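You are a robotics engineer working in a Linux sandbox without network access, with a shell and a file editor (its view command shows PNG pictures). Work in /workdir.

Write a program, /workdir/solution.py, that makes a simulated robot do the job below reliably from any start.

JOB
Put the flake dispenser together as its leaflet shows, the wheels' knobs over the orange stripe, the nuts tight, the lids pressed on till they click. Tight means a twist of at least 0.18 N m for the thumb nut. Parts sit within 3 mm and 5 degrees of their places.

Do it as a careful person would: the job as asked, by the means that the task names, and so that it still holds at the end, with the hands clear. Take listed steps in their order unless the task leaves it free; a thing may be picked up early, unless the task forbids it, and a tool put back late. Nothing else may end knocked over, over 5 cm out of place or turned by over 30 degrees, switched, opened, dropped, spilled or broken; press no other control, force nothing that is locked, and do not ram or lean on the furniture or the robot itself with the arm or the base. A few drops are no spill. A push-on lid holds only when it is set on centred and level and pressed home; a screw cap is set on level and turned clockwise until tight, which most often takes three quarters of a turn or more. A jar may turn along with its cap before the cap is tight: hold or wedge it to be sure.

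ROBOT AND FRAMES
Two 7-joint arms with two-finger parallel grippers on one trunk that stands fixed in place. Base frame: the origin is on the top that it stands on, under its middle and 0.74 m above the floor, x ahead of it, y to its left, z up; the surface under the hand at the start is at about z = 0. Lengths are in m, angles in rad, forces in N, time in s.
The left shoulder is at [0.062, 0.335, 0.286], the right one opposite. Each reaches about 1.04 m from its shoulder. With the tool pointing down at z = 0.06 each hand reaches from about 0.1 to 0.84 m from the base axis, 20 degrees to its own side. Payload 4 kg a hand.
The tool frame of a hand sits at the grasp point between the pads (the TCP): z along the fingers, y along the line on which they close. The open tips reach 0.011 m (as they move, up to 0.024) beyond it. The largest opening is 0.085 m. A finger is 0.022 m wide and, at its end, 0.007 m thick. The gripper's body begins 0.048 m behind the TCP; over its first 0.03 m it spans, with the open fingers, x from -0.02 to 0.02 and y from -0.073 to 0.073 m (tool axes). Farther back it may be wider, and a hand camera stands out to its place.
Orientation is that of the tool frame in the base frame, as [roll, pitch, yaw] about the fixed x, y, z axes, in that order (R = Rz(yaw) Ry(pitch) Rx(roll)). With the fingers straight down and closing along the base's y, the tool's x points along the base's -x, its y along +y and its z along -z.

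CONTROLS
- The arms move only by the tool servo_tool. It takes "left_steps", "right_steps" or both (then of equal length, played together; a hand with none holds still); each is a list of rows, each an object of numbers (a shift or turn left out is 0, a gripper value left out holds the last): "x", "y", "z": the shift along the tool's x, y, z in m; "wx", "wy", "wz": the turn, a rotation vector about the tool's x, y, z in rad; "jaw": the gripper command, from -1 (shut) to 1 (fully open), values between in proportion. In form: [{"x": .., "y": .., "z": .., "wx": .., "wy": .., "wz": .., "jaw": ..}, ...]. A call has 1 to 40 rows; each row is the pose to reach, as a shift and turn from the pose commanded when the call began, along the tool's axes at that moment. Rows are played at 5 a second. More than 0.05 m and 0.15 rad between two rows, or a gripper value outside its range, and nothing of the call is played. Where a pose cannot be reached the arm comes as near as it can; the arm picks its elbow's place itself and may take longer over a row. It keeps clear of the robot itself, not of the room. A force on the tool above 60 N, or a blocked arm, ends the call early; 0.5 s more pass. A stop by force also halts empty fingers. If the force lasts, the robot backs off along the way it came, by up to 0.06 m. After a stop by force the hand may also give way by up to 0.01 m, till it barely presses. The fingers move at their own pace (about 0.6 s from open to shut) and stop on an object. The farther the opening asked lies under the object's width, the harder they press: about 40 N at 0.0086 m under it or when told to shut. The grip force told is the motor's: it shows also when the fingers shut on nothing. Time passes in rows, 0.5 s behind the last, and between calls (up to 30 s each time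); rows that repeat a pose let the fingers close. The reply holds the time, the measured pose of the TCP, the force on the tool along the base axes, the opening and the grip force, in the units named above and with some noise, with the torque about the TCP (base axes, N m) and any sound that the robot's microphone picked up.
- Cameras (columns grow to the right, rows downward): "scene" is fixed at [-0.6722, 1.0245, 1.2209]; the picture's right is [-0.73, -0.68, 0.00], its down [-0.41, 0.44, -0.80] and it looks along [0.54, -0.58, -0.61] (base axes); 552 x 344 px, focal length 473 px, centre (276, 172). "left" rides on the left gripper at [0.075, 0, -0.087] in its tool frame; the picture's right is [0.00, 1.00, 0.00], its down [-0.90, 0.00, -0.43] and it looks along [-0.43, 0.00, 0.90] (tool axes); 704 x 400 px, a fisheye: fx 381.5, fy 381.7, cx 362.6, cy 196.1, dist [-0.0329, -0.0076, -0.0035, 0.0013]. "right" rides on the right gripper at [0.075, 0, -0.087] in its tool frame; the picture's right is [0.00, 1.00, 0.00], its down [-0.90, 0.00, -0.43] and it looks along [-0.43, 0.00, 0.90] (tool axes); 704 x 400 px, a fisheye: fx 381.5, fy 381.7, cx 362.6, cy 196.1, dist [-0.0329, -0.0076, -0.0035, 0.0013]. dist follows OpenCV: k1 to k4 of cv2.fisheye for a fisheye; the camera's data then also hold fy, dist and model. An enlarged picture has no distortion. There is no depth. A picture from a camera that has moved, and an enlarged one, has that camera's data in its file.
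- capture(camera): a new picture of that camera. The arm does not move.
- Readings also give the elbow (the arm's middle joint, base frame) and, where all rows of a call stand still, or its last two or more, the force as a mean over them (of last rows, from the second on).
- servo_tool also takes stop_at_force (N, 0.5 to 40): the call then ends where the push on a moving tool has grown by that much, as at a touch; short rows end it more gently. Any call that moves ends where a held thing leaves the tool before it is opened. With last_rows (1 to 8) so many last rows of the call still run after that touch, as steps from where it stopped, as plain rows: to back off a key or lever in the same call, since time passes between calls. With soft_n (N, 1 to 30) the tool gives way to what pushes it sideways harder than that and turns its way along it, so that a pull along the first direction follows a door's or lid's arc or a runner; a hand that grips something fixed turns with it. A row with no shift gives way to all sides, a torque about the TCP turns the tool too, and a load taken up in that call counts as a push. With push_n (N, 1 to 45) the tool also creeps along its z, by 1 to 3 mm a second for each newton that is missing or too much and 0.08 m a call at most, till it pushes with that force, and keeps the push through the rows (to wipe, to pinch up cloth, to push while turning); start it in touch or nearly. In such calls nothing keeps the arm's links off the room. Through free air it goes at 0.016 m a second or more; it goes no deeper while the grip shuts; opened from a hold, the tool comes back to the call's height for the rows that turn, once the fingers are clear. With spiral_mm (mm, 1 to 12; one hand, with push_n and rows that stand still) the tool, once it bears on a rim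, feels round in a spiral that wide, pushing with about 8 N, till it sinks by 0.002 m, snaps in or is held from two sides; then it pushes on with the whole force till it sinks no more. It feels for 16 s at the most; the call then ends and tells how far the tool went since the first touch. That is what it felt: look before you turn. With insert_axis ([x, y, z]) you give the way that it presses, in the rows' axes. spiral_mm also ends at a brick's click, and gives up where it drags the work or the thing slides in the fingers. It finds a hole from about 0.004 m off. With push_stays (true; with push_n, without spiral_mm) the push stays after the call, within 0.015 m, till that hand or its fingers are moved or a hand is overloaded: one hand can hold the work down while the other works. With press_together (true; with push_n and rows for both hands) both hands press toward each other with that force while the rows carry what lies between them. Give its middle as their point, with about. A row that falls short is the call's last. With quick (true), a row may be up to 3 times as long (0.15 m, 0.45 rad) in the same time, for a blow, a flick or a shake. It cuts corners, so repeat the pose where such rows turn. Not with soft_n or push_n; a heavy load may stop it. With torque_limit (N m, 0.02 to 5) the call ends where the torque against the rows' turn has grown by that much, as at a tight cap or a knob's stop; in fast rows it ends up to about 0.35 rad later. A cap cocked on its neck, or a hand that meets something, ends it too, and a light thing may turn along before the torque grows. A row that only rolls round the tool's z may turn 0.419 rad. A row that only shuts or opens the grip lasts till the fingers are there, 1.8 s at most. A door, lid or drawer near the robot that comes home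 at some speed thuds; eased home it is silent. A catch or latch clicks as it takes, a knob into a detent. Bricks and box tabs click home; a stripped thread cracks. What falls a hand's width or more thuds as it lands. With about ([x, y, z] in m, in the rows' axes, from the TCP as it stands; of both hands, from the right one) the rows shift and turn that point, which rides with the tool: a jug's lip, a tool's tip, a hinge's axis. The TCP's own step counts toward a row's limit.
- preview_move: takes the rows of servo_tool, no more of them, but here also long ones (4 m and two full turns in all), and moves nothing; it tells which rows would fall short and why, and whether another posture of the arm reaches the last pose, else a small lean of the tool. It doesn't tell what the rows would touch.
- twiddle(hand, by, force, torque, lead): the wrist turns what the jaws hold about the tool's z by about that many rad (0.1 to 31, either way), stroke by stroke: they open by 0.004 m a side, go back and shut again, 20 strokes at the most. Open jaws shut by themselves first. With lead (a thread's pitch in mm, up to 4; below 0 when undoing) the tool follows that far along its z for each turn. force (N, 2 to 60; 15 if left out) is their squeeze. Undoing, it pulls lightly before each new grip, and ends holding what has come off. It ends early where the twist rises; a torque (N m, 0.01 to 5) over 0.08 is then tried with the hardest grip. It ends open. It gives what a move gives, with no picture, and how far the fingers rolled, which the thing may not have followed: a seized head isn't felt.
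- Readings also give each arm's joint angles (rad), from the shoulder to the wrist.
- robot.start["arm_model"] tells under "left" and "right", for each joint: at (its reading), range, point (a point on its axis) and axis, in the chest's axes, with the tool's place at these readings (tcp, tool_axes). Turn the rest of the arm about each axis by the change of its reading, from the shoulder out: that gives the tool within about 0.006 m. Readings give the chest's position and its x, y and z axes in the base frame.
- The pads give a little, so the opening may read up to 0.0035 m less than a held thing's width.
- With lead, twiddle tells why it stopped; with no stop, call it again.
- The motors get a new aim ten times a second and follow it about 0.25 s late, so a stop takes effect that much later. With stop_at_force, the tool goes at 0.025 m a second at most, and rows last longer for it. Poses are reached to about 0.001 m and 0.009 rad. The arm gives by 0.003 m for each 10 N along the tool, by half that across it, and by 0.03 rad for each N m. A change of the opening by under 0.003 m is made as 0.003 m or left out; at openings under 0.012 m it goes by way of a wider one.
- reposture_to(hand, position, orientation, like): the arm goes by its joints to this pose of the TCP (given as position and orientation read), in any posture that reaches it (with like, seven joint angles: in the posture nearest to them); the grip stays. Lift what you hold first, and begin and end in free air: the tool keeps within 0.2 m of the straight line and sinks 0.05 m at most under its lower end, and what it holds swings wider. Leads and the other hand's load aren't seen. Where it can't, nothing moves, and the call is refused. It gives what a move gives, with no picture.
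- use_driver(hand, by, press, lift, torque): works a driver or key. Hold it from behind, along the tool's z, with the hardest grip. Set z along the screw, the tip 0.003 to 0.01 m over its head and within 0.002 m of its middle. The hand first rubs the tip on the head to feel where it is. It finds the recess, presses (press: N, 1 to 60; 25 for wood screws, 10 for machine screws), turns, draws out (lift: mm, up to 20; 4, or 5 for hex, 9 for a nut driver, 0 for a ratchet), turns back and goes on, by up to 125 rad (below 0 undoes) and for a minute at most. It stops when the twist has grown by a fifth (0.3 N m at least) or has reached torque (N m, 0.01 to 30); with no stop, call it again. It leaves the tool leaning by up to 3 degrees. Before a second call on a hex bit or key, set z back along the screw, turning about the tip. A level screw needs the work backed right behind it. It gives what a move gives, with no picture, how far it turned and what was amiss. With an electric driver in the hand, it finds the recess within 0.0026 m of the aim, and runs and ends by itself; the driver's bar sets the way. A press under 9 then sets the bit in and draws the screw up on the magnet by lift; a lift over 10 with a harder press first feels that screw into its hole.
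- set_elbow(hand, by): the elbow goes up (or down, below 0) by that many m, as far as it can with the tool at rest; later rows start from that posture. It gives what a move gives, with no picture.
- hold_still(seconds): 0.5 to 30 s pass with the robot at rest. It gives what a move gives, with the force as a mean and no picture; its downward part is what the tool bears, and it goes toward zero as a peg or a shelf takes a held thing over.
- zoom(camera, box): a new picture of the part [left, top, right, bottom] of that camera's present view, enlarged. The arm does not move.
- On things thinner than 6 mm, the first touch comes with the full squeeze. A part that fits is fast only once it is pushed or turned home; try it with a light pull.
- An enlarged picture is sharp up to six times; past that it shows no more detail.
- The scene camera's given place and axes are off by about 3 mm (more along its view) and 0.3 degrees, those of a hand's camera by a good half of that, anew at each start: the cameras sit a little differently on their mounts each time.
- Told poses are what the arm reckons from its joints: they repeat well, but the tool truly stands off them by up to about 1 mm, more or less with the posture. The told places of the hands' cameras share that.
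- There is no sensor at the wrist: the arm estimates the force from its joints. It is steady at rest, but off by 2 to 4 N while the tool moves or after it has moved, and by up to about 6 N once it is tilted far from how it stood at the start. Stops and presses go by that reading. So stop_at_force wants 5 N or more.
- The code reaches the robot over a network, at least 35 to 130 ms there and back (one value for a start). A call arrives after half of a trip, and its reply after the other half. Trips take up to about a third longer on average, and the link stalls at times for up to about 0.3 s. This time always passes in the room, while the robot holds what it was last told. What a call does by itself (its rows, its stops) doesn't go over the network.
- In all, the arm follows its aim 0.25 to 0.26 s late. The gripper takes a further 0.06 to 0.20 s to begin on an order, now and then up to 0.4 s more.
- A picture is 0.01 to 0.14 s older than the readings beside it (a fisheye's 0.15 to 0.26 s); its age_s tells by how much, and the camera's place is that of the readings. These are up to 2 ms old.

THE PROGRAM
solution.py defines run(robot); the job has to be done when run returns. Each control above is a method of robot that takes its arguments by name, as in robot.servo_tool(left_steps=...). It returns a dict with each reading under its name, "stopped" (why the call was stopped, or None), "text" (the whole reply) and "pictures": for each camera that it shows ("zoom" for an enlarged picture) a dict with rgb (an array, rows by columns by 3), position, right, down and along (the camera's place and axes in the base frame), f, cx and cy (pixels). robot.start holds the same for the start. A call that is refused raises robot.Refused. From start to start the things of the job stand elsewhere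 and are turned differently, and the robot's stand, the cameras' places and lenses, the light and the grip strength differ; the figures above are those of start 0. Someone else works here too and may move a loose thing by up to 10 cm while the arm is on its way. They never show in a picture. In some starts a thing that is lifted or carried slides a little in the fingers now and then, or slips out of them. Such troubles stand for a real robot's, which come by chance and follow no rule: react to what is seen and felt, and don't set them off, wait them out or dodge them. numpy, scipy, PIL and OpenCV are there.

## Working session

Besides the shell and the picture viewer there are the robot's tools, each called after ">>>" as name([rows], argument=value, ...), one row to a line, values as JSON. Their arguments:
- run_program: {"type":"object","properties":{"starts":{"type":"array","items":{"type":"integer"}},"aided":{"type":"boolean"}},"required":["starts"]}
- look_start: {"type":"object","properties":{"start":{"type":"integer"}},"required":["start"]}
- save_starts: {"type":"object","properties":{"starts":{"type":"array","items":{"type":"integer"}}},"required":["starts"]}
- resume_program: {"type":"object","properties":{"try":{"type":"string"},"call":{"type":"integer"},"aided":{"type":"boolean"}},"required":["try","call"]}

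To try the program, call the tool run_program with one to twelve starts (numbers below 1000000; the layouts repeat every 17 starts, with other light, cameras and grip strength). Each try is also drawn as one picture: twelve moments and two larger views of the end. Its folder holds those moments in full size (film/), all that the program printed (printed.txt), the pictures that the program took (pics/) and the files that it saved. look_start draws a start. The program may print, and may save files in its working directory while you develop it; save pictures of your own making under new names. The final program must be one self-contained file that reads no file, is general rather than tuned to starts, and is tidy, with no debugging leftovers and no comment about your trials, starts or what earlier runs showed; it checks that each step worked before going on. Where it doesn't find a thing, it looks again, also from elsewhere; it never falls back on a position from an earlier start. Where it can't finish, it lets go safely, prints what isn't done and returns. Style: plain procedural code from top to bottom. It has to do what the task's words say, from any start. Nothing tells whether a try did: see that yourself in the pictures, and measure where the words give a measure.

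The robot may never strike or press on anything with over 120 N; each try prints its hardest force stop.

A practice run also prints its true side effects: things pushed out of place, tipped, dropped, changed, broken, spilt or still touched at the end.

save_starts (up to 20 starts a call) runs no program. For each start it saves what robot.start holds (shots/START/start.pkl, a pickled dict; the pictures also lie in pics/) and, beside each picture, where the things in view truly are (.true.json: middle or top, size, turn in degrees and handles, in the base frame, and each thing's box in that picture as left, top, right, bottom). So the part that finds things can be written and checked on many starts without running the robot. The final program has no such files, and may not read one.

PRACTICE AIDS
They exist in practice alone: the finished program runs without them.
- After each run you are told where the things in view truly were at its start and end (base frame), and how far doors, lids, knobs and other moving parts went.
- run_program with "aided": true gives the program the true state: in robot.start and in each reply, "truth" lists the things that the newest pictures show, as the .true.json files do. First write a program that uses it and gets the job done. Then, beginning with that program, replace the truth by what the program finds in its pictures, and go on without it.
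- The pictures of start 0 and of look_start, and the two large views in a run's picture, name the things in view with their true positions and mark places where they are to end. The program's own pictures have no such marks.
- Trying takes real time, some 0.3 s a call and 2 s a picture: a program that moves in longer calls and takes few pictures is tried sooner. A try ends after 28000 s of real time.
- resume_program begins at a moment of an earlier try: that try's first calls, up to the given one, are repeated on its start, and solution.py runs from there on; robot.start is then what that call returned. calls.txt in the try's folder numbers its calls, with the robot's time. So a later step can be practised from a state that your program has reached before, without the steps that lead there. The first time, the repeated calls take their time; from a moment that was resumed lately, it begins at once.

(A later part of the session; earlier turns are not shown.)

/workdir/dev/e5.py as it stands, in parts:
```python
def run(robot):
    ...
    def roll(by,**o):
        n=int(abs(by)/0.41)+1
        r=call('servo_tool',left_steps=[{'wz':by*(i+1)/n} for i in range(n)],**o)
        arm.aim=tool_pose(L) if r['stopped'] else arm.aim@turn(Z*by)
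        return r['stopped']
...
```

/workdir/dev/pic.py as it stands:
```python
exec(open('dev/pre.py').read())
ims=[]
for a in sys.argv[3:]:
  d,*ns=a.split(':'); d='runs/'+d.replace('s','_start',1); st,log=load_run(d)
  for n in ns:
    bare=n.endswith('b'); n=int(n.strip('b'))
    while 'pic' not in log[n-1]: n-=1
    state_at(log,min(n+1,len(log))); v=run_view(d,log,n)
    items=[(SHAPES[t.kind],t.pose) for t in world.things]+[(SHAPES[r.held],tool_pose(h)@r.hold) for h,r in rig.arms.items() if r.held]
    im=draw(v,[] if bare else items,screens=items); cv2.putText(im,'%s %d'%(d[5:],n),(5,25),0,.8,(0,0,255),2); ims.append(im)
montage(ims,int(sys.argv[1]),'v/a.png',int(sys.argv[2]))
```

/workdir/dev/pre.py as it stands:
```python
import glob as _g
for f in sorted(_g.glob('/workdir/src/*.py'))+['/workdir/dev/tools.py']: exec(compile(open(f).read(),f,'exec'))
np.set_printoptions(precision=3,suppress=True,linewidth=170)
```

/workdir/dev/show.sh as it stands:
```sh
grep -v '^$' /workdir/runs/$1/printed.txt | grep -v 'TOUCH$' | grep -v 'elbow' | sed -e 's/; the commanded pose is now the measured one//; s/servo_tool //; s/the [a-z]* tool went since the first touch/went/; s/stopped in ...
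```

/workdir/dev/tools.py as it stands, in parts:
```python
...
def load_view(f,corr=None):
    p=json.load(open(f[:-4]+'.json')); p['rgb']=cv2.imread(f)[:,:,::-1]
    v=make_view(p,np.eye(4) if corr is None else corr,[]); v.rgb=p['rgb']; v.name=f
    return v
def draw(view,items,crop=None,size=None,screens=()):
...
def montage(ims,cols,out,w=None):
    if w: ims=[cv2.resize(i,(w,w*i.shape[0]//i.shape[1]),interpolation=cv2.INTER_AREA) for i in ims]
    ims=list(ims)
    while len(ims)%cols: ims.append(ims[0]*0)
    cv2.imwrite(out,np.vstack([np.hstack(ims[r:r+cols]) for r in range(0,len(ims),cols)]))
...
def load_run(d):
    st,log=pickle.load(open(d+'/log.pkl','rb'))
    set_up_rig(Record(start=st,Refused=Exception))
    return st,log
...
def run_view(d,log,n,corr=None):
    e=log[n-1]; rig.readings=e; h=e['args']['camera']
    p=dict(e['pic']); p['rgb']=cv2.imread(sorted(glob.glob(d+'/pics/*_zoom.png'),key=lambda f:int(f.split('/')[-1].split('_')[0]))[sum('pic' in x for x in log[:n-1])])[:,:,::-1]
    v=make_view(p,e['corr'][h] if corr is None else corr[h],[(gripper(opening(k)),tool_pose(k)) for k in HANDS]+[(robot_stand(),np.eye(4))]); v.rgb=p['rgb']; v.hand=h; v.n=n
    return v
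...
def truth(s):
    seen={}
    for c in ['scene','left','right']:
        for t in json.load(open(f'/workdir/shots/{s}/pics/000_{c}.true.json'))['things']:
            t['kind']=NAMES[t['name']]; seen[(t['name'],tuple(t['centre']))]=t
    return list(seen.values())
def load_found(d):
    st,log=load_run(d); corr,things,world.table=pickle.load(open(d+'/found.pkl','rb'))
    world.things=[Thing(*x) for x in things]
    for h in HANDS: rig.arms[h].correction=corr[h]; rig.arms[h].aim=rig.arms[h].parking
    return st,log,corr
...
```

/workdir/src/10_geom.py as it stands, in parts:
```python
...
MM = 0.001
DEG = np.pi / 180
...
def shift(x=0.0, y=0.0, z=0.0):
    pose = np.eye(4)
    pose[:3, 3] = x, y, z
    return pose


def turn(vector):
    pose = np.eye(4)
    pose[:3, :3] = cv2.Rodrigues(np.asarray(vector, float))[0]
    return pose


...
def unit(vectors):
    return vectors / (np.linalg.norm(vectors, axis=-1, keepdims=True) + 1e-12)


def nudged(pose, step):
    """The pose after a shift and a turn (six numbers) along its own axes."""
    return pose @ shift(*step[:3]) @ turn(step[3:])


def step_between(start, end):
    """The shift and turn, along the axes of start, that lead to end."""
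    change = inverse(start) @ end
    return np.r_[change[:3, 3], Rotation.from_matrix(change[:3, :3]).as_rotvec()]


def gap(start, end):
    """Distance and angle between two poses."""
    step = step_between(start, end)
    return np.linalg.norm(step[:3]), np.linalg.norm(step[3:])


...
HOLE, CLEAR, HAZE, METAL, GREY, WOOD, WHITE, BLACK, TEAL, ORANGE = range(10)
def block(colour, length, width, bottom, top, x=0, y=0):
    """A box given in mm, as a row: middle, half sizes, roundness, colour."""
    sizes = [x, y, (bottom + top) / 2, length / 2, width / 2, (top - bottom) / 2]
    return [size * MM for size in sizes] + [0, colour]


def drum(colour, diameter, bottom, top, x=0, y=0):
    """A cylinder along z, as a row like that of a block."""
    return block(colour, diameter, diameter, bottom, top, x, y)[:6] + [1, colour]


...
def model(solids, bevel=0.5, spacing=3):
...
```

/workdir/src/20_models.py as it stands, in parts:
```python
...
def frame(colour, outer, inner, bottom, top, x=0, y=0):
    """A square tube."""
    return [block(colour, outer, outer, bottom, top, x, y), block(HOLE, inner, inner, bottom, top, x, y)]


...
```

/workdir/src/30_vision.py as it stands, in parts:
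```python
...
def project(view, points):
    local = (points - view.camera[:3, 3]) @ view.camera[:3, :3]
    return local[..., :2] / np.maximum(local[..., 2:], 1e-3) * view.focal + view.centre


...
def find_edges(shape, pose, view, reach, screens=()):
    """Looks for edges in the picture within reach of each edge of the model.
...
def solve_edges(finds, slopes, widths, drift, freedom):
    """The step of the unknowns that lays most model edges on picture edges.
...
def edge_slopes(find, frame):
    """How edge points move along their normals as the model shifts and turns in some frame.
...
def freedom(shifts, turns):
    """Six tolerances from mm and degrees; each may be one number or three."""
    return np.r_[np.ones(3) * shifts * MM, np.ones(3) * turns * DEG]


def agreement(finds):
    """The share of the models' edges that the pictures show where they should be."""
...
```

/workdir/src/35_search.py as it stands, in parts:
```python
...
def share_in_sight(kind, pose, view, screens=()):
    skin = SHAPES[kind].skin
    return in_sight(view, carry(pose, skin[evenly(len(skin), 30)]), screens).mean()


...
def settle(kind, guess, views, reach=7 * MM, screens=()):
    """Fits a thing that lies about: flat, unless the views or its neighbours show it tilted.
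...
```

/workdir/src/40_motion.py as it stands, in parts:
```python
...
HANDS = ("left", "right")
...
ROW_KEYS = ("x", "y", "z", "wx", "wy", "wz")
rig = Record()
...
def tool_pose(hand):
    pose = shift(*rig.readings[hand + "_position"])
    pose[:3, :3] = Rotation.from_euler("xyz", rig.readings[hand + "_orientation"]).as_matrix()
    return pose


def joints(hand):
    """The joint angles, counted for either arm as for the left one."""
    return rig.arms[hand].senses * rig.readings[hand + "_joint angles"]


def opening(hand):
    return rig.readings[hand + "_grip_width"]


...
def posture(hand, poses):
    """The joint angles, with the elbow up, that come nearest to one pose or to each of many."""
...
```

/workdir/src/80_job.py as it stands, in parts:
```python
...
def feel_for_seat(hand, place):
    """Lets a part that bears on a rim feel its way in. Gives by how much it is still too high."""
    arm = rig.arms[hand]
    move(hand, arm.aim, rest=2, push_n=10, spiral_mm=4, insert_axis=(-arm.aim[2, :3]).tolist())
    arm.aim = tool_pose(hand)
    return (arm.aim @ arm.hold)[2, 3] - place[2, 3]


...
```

View /workdir/v/a.png

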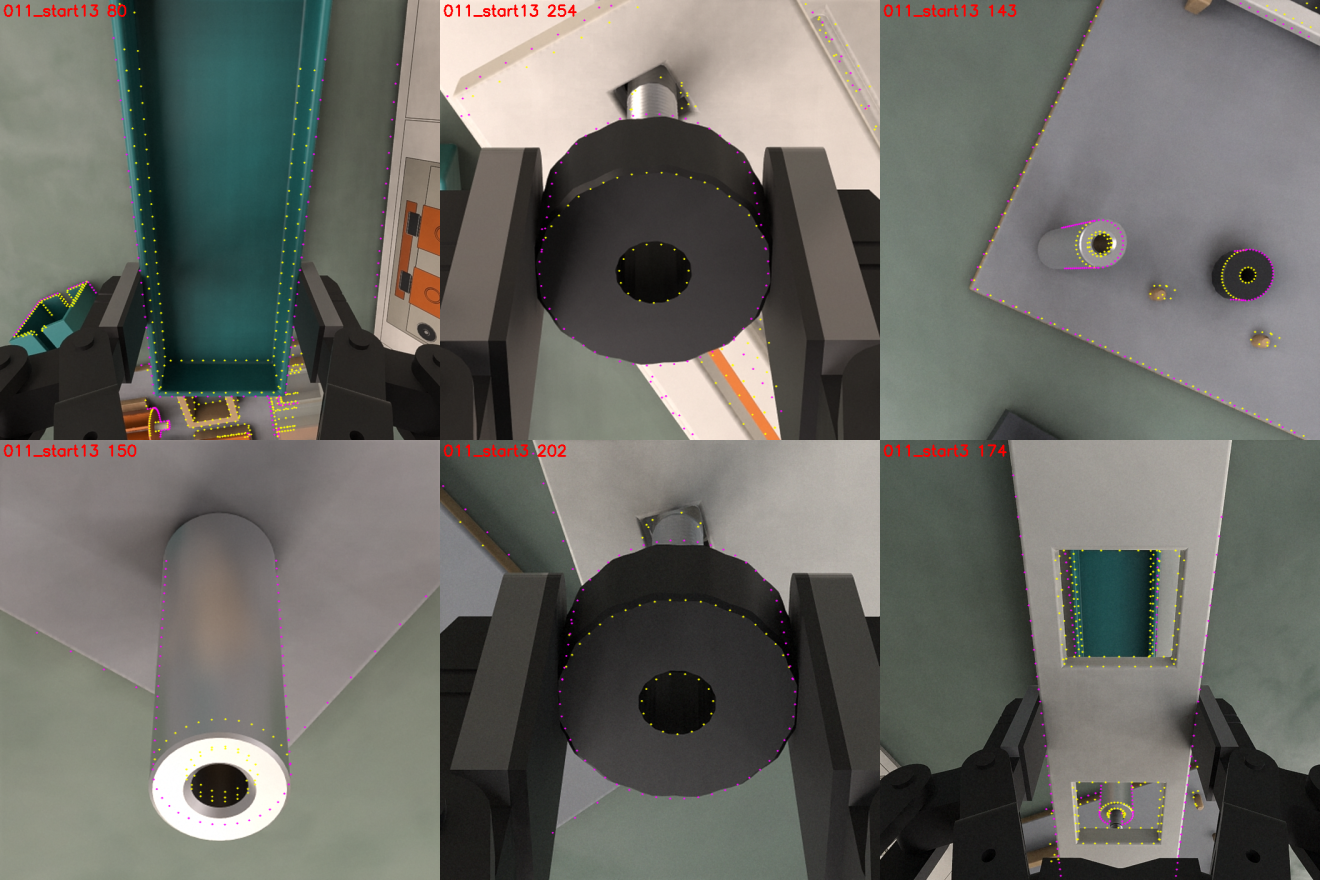

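```bash
cd /workdir && cat > dev/rd.py <<'E'
exec(open('dev/pre.py').read())
np.set_printoptions(precision=1)
for a in sys.argv[1:]:
  d,*ns=a.split(':'); d='runs/'+d.replace('s','_start',1); st,log=load_run(d)
  for r in ns:
    r=list(map(int,r.split('-')))
    for n in range(r[0],r[-1]+1):
      e=log[n-1]; rig.readings=e; A=e['args']; h=A.get('hand') or A.get('camera') or ('left' if 'left_steps' in A else 'right'); T=tool_pose(h)
      want=''
      if e['control']=='servo_tool': row=A[h+'_steps'][-1]; want='short '+str(step_between(T,nudged(e['arms'][h]['aim'],[row[k] for k in ROW_KEYS]))*[1e3,1e3,1e3,57,57,57])
      print(n,e['control'][:5],h[0],{k:v for k,v in A.items() if 'steps' not in k and k not in('box','camera','hand','insert_axis')},T[:3,3]*1000,'wrist',((T[:3,3]-.31*T[:3,2])*1000).round(),'F',np.array(e[h+'_force']),'w%.1f'%(opening(h)*1000),want,joints(h))
E
python3 dev/rd.py 011s13:509-516 011s15:177-178:249-251:487:500:520:439; cat > /tmp/n.py <<'E'
exec(open('dev/pre.py').read())
for s in (3,13,15):
  st,log=load_run(f'runs/011_start{s}'); out=[]
  for n,e in enumerate(log[6:]):
    rig.readings=e
    for h in HANDS:
      q=posture(h,tool_pose(h)); a=rig.arms[h]; el=(shift(*a.shoulder)@turn(-Z*q[0])@turn(Y*q[1])@shift(z=a.links[0]))[:3,3]
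      out.append([n+7,np.linalg.norm(el-e[h+'_elbow']),el[2]-e[h+'_elbow'][2],abs(q[6]-joints(h)[6]),abs(joints(h)[6])])
  out=np.array(out); print(s,out.max(0),np.percentile(out,90,axis=0))
print(rig.arms['left'].links,rig.arms['left'].limits.T)
E
python3 /tmp/n.py; python3 dev/pic.py 3 440 011s15:177:120:450
```

```text
509 servo r {'stop_at_force': 8} [379.3  37.5 257.8] wrist [378.  39. 568.] F [-2.  -1.   1.1] w21.9 short [ 0.  -0.3  5.   0.1  0.1 -0.2] [-0.8  0.5  0.1  1.4 -0.   1.3 -0.6]
510 servo r {'push_n': 15} [379.6  38.  257.5] wrist [378.  39. 567.] F [-3.9 -3.2 14. ] w21.9 short [-0.5 -0.3 -0.3  0.1 -0.2  0.1] [-0.8  0.5  0.1  1.4 -0.   1.3 -0.6]
511 servo r {'push_n': 25} [379.8  38.1 255.8] wrist [376.  37. 566.] F [-5.2 -4.3 24.6] w21.9 short [-0.1 -0.2 -1.7  0.3 -0.4 -0. ] [-0.8  0.5  0.1  1.4 -0.   1.2 -0.6]
512 servo r {'push_n': 35} [379.9  38.7 253. ] wrist [377.  37. 563.] F [-6.5 -6.1 35.5] w21.9 short [-0.6 -0.  -2.8 -0.1  0.  -0.1] [-0.8  0.5  0.1  1.4 -0.   1.2 -0.6]
513 servo r {'push_n': 45} [379.8  38.8 252.8] wrist [377.  36. 563.] F [-6.7 -6.1 43.8] w21.9 short [-0.1  0.1 -0.2 -0.  -0.2 -0. ] [-0.8  0.5  0.1  1.4 -0.   1.2 -0.6]
514 servo r {} [379.5  38.5 252.8] wrist [378.  37. 563.] F [-2.4 -1.4  0.6] w31.6 short [ 0.3  0.3  0.  -0.2  0.2  0. ] [-0.8  0.5  0.1  1.4 -0.   1.2 -0.6]
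515 servo r {} [379.3  37.8 282.4] wrist [378.  38. 592.] F [-2.2  0.1  0.8] w31.6 short [  0.5   0.1 -25.4  -0.3   0.6  -0.1] [-0.8  0.4  0.1  1.4 -0.   1.3 -0.6]
516 zoom r {} [379.3  37.8 282.4] wrist [378.  38. 592.] F [-2.2  0.1  0.8] w31.6  [-0.8  0.4  0.1  1.4 -0.   1.3 -0.6]
177 zoom l {} [414.1 194.   70.7] wrist [657. 314. 222.] F [ 1.1 -0.3 -2.2] w41.7  [-0.1  1.2 -0.3  1.2 -0.3  1.7  2.4]
178 servo l {'stop_at_force': 10} [346.9 159.7  30.7] wrist [587. 278. 186.] F [ 2.3 -0.7  0.5] w41.7 short [-0.5  0.3  6.1 -0.6  1.1  0.1] [-0.1  1.2 -0.3  1.5 -0.3  1.4  2.4]
249 servo l {} [412.2 192.2  69.8] wrist [658. 311. 216.] F [ 1.1 -0.2 -1.2] w41.7 short [ 0.9  0.3  0.5  0.3 -0.6  0.3] [-0.1  1.2 -0.2  1.2 -0.3  1.7  2.4]
250 zoom l {} [412.2 192.2  69.8] wrist [658. 311. 216.] F [ 1.1 -0.2 -1.2] w41.7  [-0.1  1.2 -0.2  1.2 -0.3  1.7  2.4]
251 servo l {'stop_at_force': 10} [340.  157.4  26.8] wrist [586. 277. 172.] F [ 0.3  0.3 -2.7] w41.7 short [-0.  -0.2 -0.5  0.2 -0.9 -0. ] [-0.1  1.2 -0.3  1.5 -0.3  1.4  2.4]
487 servo l {} [ 294.8 -178.6  107. ] wrist [ 165. -253.  378.] F [-0.8  1.5 -0.8] w61.2 short [-6.9  5.3 -0.5  0.5  1.1 -2.7] [ 1.6  0.9  0.4  1.3  0.2  1.1 -1.9]
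500 servo l {} [ 334.5 -158.4  129.7] wrist [ 204. -231.  402.] F [-1.   0.3 -2.7] w51.9 short [-5.9  2.9 -1.4  0.9  1.3 -2.5] [ 1.4  0.8  0.2  1.3  0.4  1.2 -2. ]
520 servo r {} [142.3 123.1 149. ] wrist [145.  83. 456.] F [-1.1 -1.9  0.8] w61.2 short [37.6  9.7  1.5 -7.3 -2.  36.3] [-2.1  0.7 -1.2  1.9 -2.3 -1.1  3.1]
439 servo r {} [445.9 -91.1 203.6] wrist [445. -90. 514.] F [ 0.5 -2.9  1.1] w30.0 short [ 0.8  0.8 -0.6  0.1 -0.3  0.1] [-1.3  1.2 -1.9  1.7 -2.  -1.8  2.9]
3 [506.      0.238   0.088   5.839   3.068] [456.1     0.068   0.005   0.239   1.6  ]
13 [548.      0.465   0.13    5.865   3.061] [494.      0.064   0.006   0.231   1.333]
15 [836.      0.541   0.392   3.04    3.074] [753.1     0.15    0.038   2.855   2.843]
[0.421 0.314 0.31 ] [[-3.054 -2.199 -3.054  0.035 -3.054 -2.042 -3.054]
 [ 3.054  2.199  3.054  2.531  3.054  2.042  3.054]]
```

View /workdir/v/a.png

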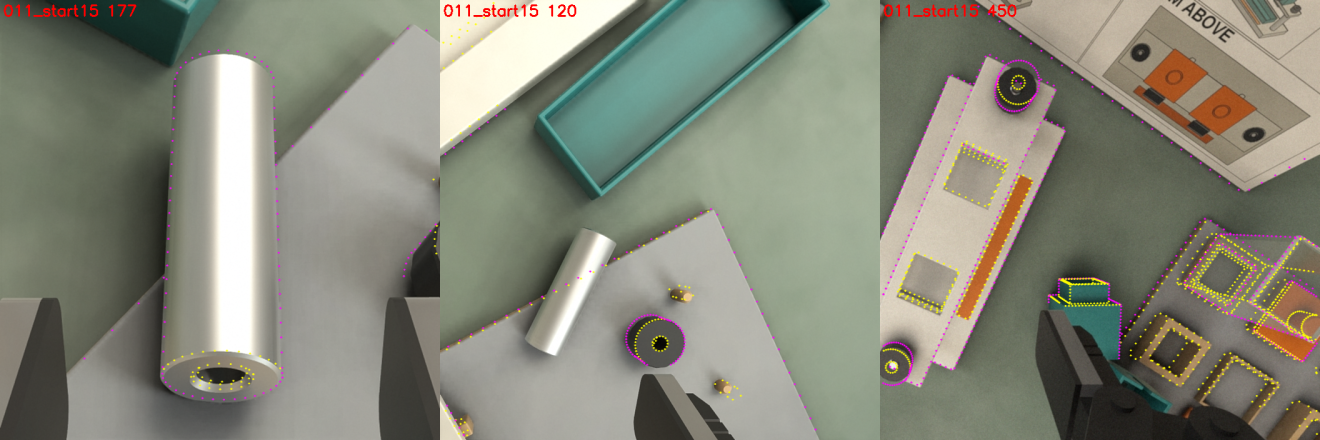

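```bash
cd /workdir && cat > /tmp/n.py <<'E'
exec(open('dev/pre.py').read())
ims=[]
for s in (13,27,10,44,0,17,34,6,23,3,5,9):
  v=load_view(f'shots/{s}/pics/000_scene.png'); im=np.ascontiguousarray(v.rgb[:,:,::-1])
  for x,z,c in ((.3,.65,(0,0,255)),(.4,.65,(0,255,0)),(.5,.65,(255,0,0)),(.7,0,(0,255,255))):
    p=project(v,np.array([[x,y,z] for y in np.linspace(-.5,.5,11)])); cv2.polylines(im,[p.astype(np.int32)],False,c,1,cv2.LINE_AA)
  cv2.putText(im,'%d %s'%(s,v.camera[:3,3].round(2)),(5,335),0,.6,(0,0,255),2); ims.append(im)
montage(ims,3,'v/a.png',480)
E
python3 /tmp/n.py; python3 dev/rd.py 011s13:503-508:545
```

```text
503 servo r {} [378.8  36.9 288.4] wrist [379.  37. 598.] F [-2.1 -0.7 -1. ] w21.9 short [-0.8  0.4 -0.7 -0.1  0.1  0.1] [-0.8  0.4  0.1  1.3 -0.   1.4 -0.6]
504 zoom r {} [378.8  36.9 288.4] wrist [379.  37. 598.] F [-2.1 -0.7 -1. ] w21.9  [-0.8  0.4  0.1  1.3 -0.   1.4 -0.6]
505 servo r {'stop_at_force': 10} [379.8  37.1 289.4] wrist [380.  38. 599.] F [-2.  -0.7 -0.9] w21.9 short [-0.3 -0.6 -0.  -0.1 -0.1 -0.1] [-0.8  0.4  0.1  1.3 -0.   1.4 -0.6]
506 servo r {'stop_at_force': 10} [379.2  36.9 277.9] wrist [379.  38. 588.] F [-1.5 -1.3 -0.3] w21.9 short [-0.  -0.  -0.5 -0.  -0.1 -0. ] [-0.8  0.5  0.1  1.4 -0.   1.3 -0.6]
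507 zoom r {} [379.2  36.9 277.9] wrist [379.  38. 588.] F [-1.5 -1.3 -0.3] w21.9  [-0.8  0.5  0.1  1.4 -0.   1.3 -0.6]
508 servo r {'stop_at_force': 10} [379.2  37.2 270.2] wrist [378.  39. 580.] F [-0.8 -0.8 -0.1] w21.9 short [ 0.3 -0.2 -0.6  0.2  0.1 -0.2] [-0.8  0.5  0.1  1.4 -0.   1.3 -0.6]
545 servo r {} [374.1 -50.1 285.3] wrist [374. -49. 595.] F [-1.5  0.   0.1] w31.6 short [  0.9   0.5 -22.5  -0.1   0.5   0. ] [-0.7  0.3  0.1  1.6 -0.   1.3 -0.8]
```

View /workdir/v/a.png

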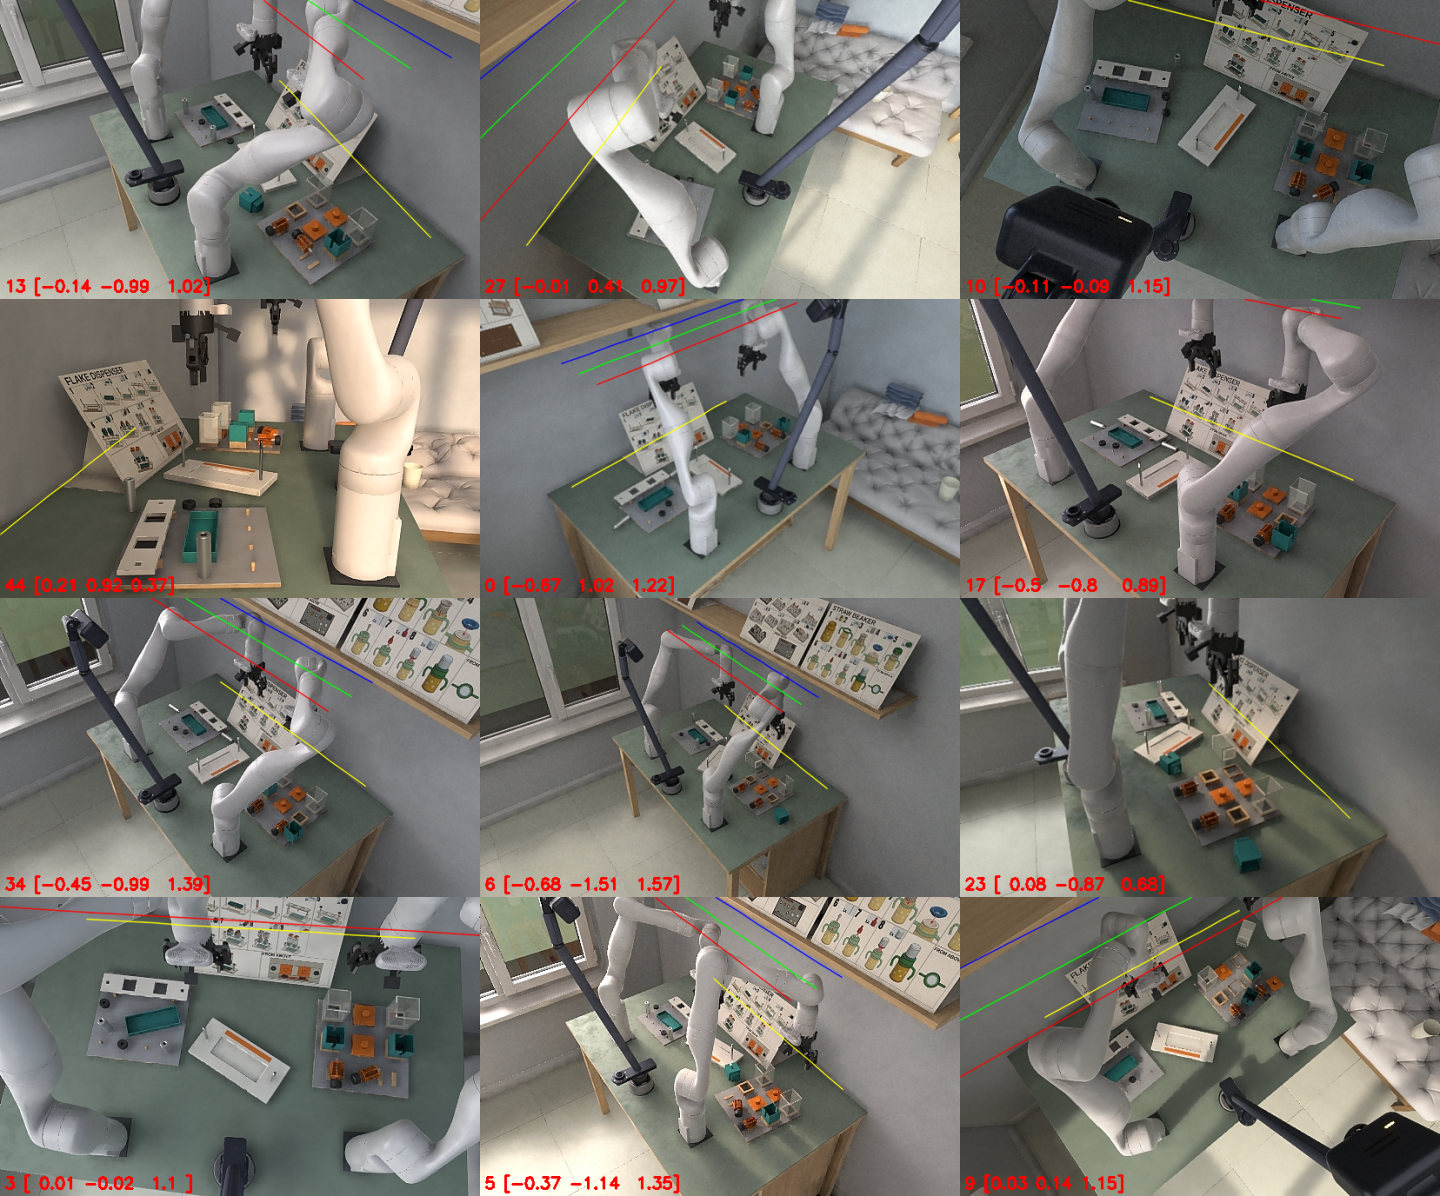

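```bash
cd /workdir && python3 dev/rd.py 011s3:464-470:496-502; cat > /tmp/n.py <<'E'
exec(open('dev/pre.py').read())
st,log=load_run('runs/011_start13')
for n in (514,515,517): print(log[n-1]['args'] if n<517 else '',log[n-1]['text'].replace('\n',' | ')[:900])
E
python3 /tmp/n.py | sed 's/left_[a-z_ ]*: [^|]*|//g' | cut -c1-1100; python3 dev/rd.py 011s13:517; python3 dev/pic.py 3 440 011s15:168:172:286
```

```text
464 servo r {'stop_at_force': 8} [311.6  44.  254.8] wrist [313.  46. 565.] F [-1.  -0.3  0.2] w22.0 short [ 0.7 -1.   4.8 -0.1  0.1 -0.1] [-1.1  0.4 -0.1  1.5  0.   1.2 -0.2]
465 servo r {'push_n': 15} [311.7  44.  254.5] wrist [312.  44. 564.] F [-1.7 -0.4 14.4] w22.0 short [-0.  -0.1 -0.3 -0.1 -0.4  0. ] [-1.1  0.4 -0.1  1.6  0.   1.2 -0.2]
466 servo r {'push_n': 25} [311.3  44.2 253.5] wrist [311.  43. 563.] F [-3.4 -2.6 25.9] w22.0 short [ 0.   0.4 -1.   0.  -0.1  0. ] [-1.1  0.4 -0.1  1.6  0.   1.2 -0.2]
467 servo r {'push_n': 35} [311.5  44.5 253.4] wrist [312.  43. 563.] F [-4.6 -4.4 34.8] w22.0 short [-0.4 -0.  -0.1 -0.  -0.1  0. ] [-1.1  0.4 -0.1  1.6  0.   1.2 -0.2]
468 servo r {'push_n': 45} [311.6  44.7 253.4] wrist [311.  43. 563.] F [-4.7 -6.4 43.8] w22.0 short [-0.2  0.  -0.   0.1 -0.1 -0.1] [-1.1  0.4 -0.1  1.6  0.   1.2 -0.2]
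469 servo r {} [311.4  44.2 253.3] wrist [311.  43. 563.] F [-0.2  1.2  0.5] w31.7 short [ 0.5 -0.1 -0.1 -0.   0.1 -0. ] [-1.1  0.4 -0.1  1.6  0.   1.2 -0.2]
470 servo r {} [312.1  44.2 319.5] wrist [314.  46. 629.] F [-0.6  2.2 -1.9] w31.7 short [ -0.4  -0.7 -23.9  -0.2   0.7  -0. ] [-1.   0.3 -0.1  1.4  0.   1.4 -0.1]
496 servo r {'stop_at_force': 8} [269.7 -33.8 258.4] wrist [270. -33. 568.] F [-0.6 -1.1 -0.2] w22.0 short [ 0.5 -0.3  4.9 -0.   0.1  0. ] [-1.1  0.2 -0.2  1.8  0.   1.1 -0.2]
497 servo r {'push_n': 15} [269.9 -33.3 257.2] wrist [269. -33. 567.] F [-1.7 -3.8 15.3] w22.0 short [-0.5  0.1 -1.2  0.1 -0.2 -0.1] [-1.1  0.2 -0.2  1.8  0.   1.1 -0.2]
498 servo r {'push_n': 25} [270.8 -31.9 257.1] wrist [269. -34. 567.] F [-3.2 -4.3 24.1] w22.0 short [-1.7 -0.2 -0.1 -0.1 -0.4  0.1] [-1.1  0.2 -0.2  1.8  0.   1.1 -0.2]
499 servo r {'push_n': 35} [271.  -32.  253.7] wrist [270. -34. 564.] F [-3.7 -5.  34.5] w22.0 short [ 0.  -0.2 -3.4 -0.   0.   0. ] [-1.1  0.2 -0.2  1.8  0.   1.1 -0.2]
500 servo r {'push_n': 45} [270.7 -32.5 253.5] wrist [269. -36. 563.] F [-3.1 -5.7 43.1] w22.0 short [ 0.6  0.  -0.2 -0.  -0.3 -0. ] [-1.1  0.2 -0.2  1.8  0.   1.1 -0.2]
501 servo r {} [270.4 -32.6 253.5] wrist [269. -35. 563.] F [ 0.5  2.1 -0.4] w31.7 short [ 0.2  0.2  0.  -0.1  0.2  0. ] [-1.1  0.2 -0.2  1.8  0.   1.1 -0.2]
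502 servo r {} [269.3 -33.9 322.6] wrist [269. -32. 633.] F [ 0.8  0.5 -2.4] w31.7 short [  0.7   0.5 -20.9   0.1   0.9   0. ] [-1.1  0.1 -0.2  1.7  0.   1.3 -0.2]
{'right_steps': [{'x': 0.0, 'y': 1.1102230246251565e-16, 'z': 0.0, 'wx': -8.67655133350355e-20, 'wy': -7.35401949607735e-19, 'wz': -5.3650636574089354e-18, 'jaw': -0.2705882352941177}, {'x': 0.0, 'y': 1.1102230246251565e-16, 'z': 0.0, 'wx': -8.67655133350355e-20, 'wy': -7.35401949607735e-19, 'wz': -5.3650636574089354e-18, 'jaw': -0.2705882352941177}]} t: 1582.5 |          right_position: [0.3795, 0.0385, 0.2528] | right_orientation: [3.136, -0.005, 1.517] | right_force: [-2.4, -1.4, 0.6] | right_mean force: [-2.43, -1.54, 0.87] | right_torque: [0.17, -0.16, 0.13] | right_grip_width: 0.0316 | right_grasp_force: 0.2 | right_joint angles: [0.792, 0.466, -0.096, 1.431, 0.047, 1.239, 0.623] | right_elbow: [0.196, -0.1998, 0.6619] | right joints allow a turn about the tool's z of: [4.538, -3.316] | chest position: [0.0002, 0.0001, 0.2858] | chest axes: [[1.0, 0.0, 0.0], [0.0, 1.0, 0.0], [0.0, 0.0, 1.0
{'right_steps': [{'x': 0.0, 'y': 5.551115123125783e-17, 'z': -0.018333333333333368, 'wx': -8.67655133350355e-20, 'wy': -7.35401949607735e-19, 'wz': -5.3650636574089354e-18}, {'x': 0.0, 'y': 5.551115123125783e-17, 'z': -0.03666666666666668, 'wx': -8.67655133350355e-20, 'wy': -7.35401949607735e-19, 'wz': -5.3650636574089354e-18}, {'x': 0.0, 'y': 1.1102230246251565e-16, 'z': -0.05499999999999999, 'wx': -8.67655133350355e-20, 'wy': -7.35401949607735e-19, 'wz': -5.3650636574089354e-18}]} t: 1583.6 |         right_position: [0.3793, 0.0378, 0.2824] | right_orientation: [3.138, 0.002, 1.516] | right_force: [-2.2, 0.1, 0.8] | right_torque: [-0.27, -0.14, 0.07] | right_grip_width: 0.0316 | right_grasp_force: 0.0 | right_joint angles: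 [0.792, 0.449, -0.099, 1.36, 0.049, 1.333, 0.623] | right_elbow: [0.192, -0.2039, 0.6649] | right joints allow a turn about the tool's z of: [4.538, -3.316] | chest position: [0.0002, 0.0001, 0.2858] | chest axes: [[1.0, 0.0, 0.0], [0.0, 1.0, 0.0], [0.0, 0.0, 1.0]]
 t: 1588.9 |         right_position: [0.4887, -0.2302, 0.1978] | right_orientation: [-3.042, -0.183, 1.583] | right_force: [-2.2, -0.2, 0.2] | right_torque: [-0.03, -0.19, 0.0] | right_grip_width: 0.0316 | right_grasp_force: 0.0 | right_joint angles: [0.035, 0.476, -0.086, 1.628, -0.169, 1.126, 1.559] | right_elbow: [0.2529, -0.3282, 0.6601] | right joints allow a turn about the tool's z of: [5.411, -2.618] | chest position: [0.0002, 0.0001, 0.2858] | chest axes: [[1.0, 0.0, 0.0], [0.0, 1.0, 0.0], [0.0, 0.0, 1.0]]
517 servo r {} [ 488.7 -230.2  197.8] wrist [ 520. -286.  501.] F [-2.2 -0.2  0.2] w31.6 short [ 0.2 -0.2  0.1 -0.   0.3  0.4] [-0.   0.5  0.1  1.6  0.2  1.1 -1.6]
```

View /workdir/v/a.png

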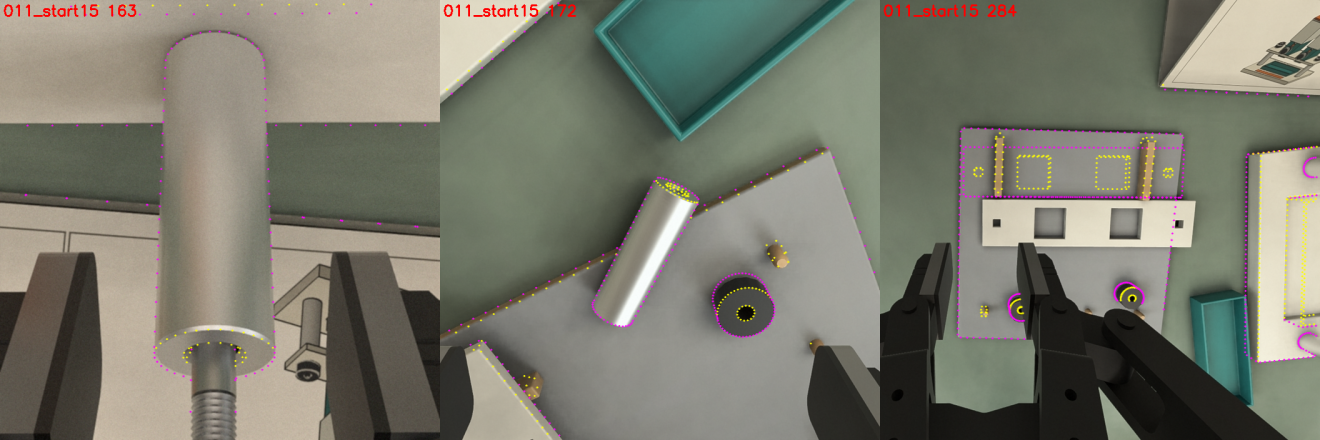

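```bash
cd /workdir && cat >> dev/tools.py <<'E'
def fit_dims2(fn,par,obs,bevel=0.5,spacing=1.5,free=(0.35,0.3),reaches=(3,2,1.5,1,.7)):
    """obs: list of [view, pose]; tight prior on each pose"""
    names=list(par); par=dict(par); obs=[[v,p,p] for v,p in obs]
    for reach in np.array(reaches)*MM:
        m=model(fn(**par),bevel,spacing)
        dS=[(np.array(fn(**{**par,n:par[n]+1}))-m.solids)[:,:6] for n in names]
        finds=[];slopes=[];N=len(names)+6*len(obs)
        for i,(v,p,p0) in enumerate(obs):
            f=find_edges(m,p,v,max(reach,1.2*MM))
            if f is None: continue
            J=np.zeros((len(f.points),N)); s=m.solids[f.owners]; u=(f.points-s[:,:3])/s[:,3:6]
            for k,d in enumerate(dS): J[:,k]=((d[f.owners,:3]+d[f.owners,3:6]*u)*f.normals).sum(1)
            J[:,len(names)+6*i:len(names)+6*i+6]=edge_slopes(f,np.eye(4)); finds.append(f); slopes.append(J)
        drift=np.concatenate([np.zeros(len(names))]+[step_between(o[2],o[1]) for o in obs])
        st=solve_edges(finds,slopes,reach*np.geomspace(0.5,0.2,8),drift,np.r_[np.ones(len(names))*2,np.tile(freedom(*free),len(obs))])
        for k,n in enumerate(names): par[n]+=st[k]
        for i,o in enumerate(obs): o[1]=nudged(o[1],st[len(names)+6*i:][:6])
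    print({k:round(float(v),2) for k,v in par.items()},[round(agreement([f]),2).item() for f in finds])
    return model(fn(**par),bevel,spacing),obs
def held_views(d,kind):
    st,log=load_run(d); out=[]; hold=None
    for n,e in enumerate(log):
        hs=[h for h in HANDS if e['arms'][h]['held']==kind]
        if not hs: hold=None; k=0; continue
        if hold is None: hold=e['arms'][hs[0]]['hold']
        if 'pic' in e and e['args']['camera']==hs[0]:
            k+=1
            if k==2:
                v=run_view(d,log,n+1); out.append([v,tool_pose(hs[0])@hold])
    return out
def close_views(d,kind):
    st,log=load_run(d); out=[]
    for n,e in enumerate(log):
        if 'pic' in e and n+5<len(log) and any(log[n+4]['arms'][h]['held']==kind and not e['arms'][h]['held'] for h in HANDS):
            v=run_view(d,log,n+1); T=tool_pose(v.hand)@shift(z=.1)
            out.append([v,min([p for k,p,_ in e['things'] if k==kind],key=lambda p:gap(p,T)[0])])
    return out
E
cat > /tmp/n.py <<'E'
exec(open('dev/pre.py').read())
ims=[]
R=['runs/011_start%d'%s for s in (3,13,15)]
for kind,fn,par,bev in [('nut',lambda d,t,b,h:[drum(BLACK,d,b,t),drum(HOLE,h,b,t)],dict(d=27,t=7.5,b=-8,h=8.2),.5),
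   ('lid',lambda w,t,b,d,k:[block(ORANGE,w,w,b,t),drum(ORANGE,d,t,k),block(ORANGE,52,52,-14,b)],dict(w=60,t=-2,b=-6.5,d=22,k=13.5),1),
   ('hopper',lambda o,i,t,c,ci,b:[*frame(WHITE,o,i,43,t),block(CLEAR,i,i,-38,43),*frame(WHITE,c,ci,b,-38)],dict(o=59,i=58,t=47,c=44.8,ci=38.6,b=-47),.2)]:
    obs=[o for d in R for o in held_views(d,kind)]; k=len(obs); obs+=[o for d in R for o in close_views(d,kind)]
    m,res=fit_dims2(fn,par,obs,bev)
    for i in (0,3,k+1): ims.append(draw(res[i][0],[(m,res[i][2])]))
montage(ims,3,'v/a.png',480)
E
python3 /tmp/n.py
```

```text
{'d': 27.72, 't': 8.05, 'b': -3.54, 'h': 8.44} [0.9, 0.91, 0.9, 0.8, 0.88, 0.89, 0.75, 0.86, 0.8, 0.83, 0.83, 0.79]
{'w': 60.04, 't': -2.57, 'b': -5.97, 'd': 21.97, 'k': 12.61} [0.85, 0.86, 0.85, 0.86, 0.84, 0.83, 0.85, 0.87, 0.86, 0.85, 0.83, 0.83]
{'o': 59.65, 'i': 58.69, 't': 47.09, 'c': 45.0, 'ci': 38.71, 'b': -44.65} [0.83, 0.81, 0.77, 0.73, 0.68, 0.86, 0.86, 0.83, 0.81, 0.82]
```

View /workdir/v/a.png

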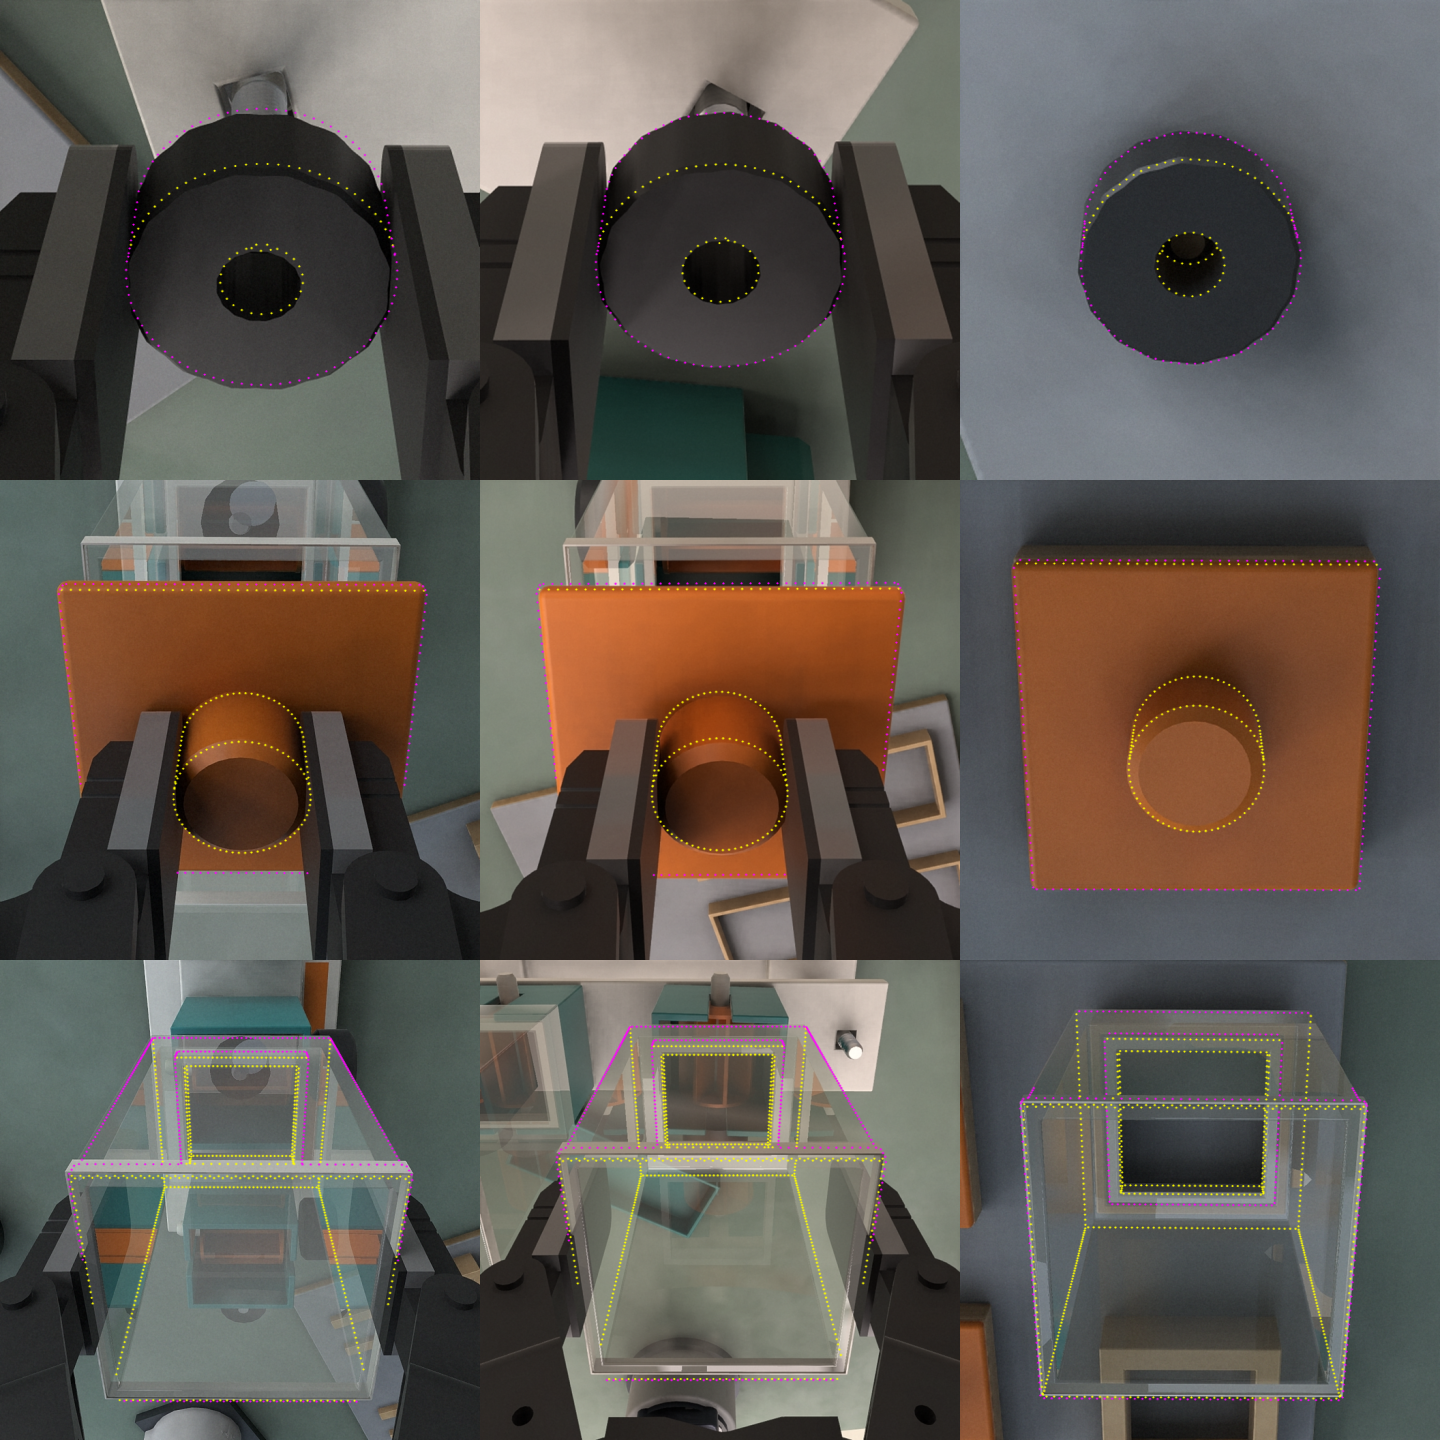

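```bash
cd /workdir && cat > /tmp/n.py <<'E'
exec(open('dev/pre.py').read())
ims=[]
for s in (27,10,14):
  d=f'runs/010_start{s}'; st,log,corr=load_found(d)
  views=[run_view(d,log,n+1,corr) for n,e in enumerate(log) if 'pic' in e]
  x=max([x for x in truth(s) if x['kind']=='nut'],key=lambda x:x['tilt']); c=np.array(x['centre'])
  q,sc=max([settle('nut',shift(*c)@turn(Z*a)@turn(X*x['tilt']*DEG),views) for a in np.arange(8)*.785],key=lambda r:r[1])
  vs=sorted([v for v in views if share_in_sight('nut',q,v)>.9],key=lambda v:unit(v.camera[:3,3]-c)@q[:3,2])
  for v in vs[:2 if s!=14 else 1]: ims.append(draw(v,[],(c,.025),200))
v=load_view('shots/44/pics/000_scene.png'); ims.append(draw(v,[],(np.array([x for x in truth(44) if x['kind']=='nut'][0]['centre']),.06),200))
ims=[(255*(i/255)**.6).astype(np.uint8) for i in ims]
ims+=[cv2.resize(cv2.imread(f),(200,200),interpolation=cv2.INTER_AREA) for f in sorted(glob.glob('runs/003_start7/pics/*zoom.png'))[:12]]
montage(ims,6,'v/a.png')
E
python3 /tmp/n.py
```

```text
(no output)
```

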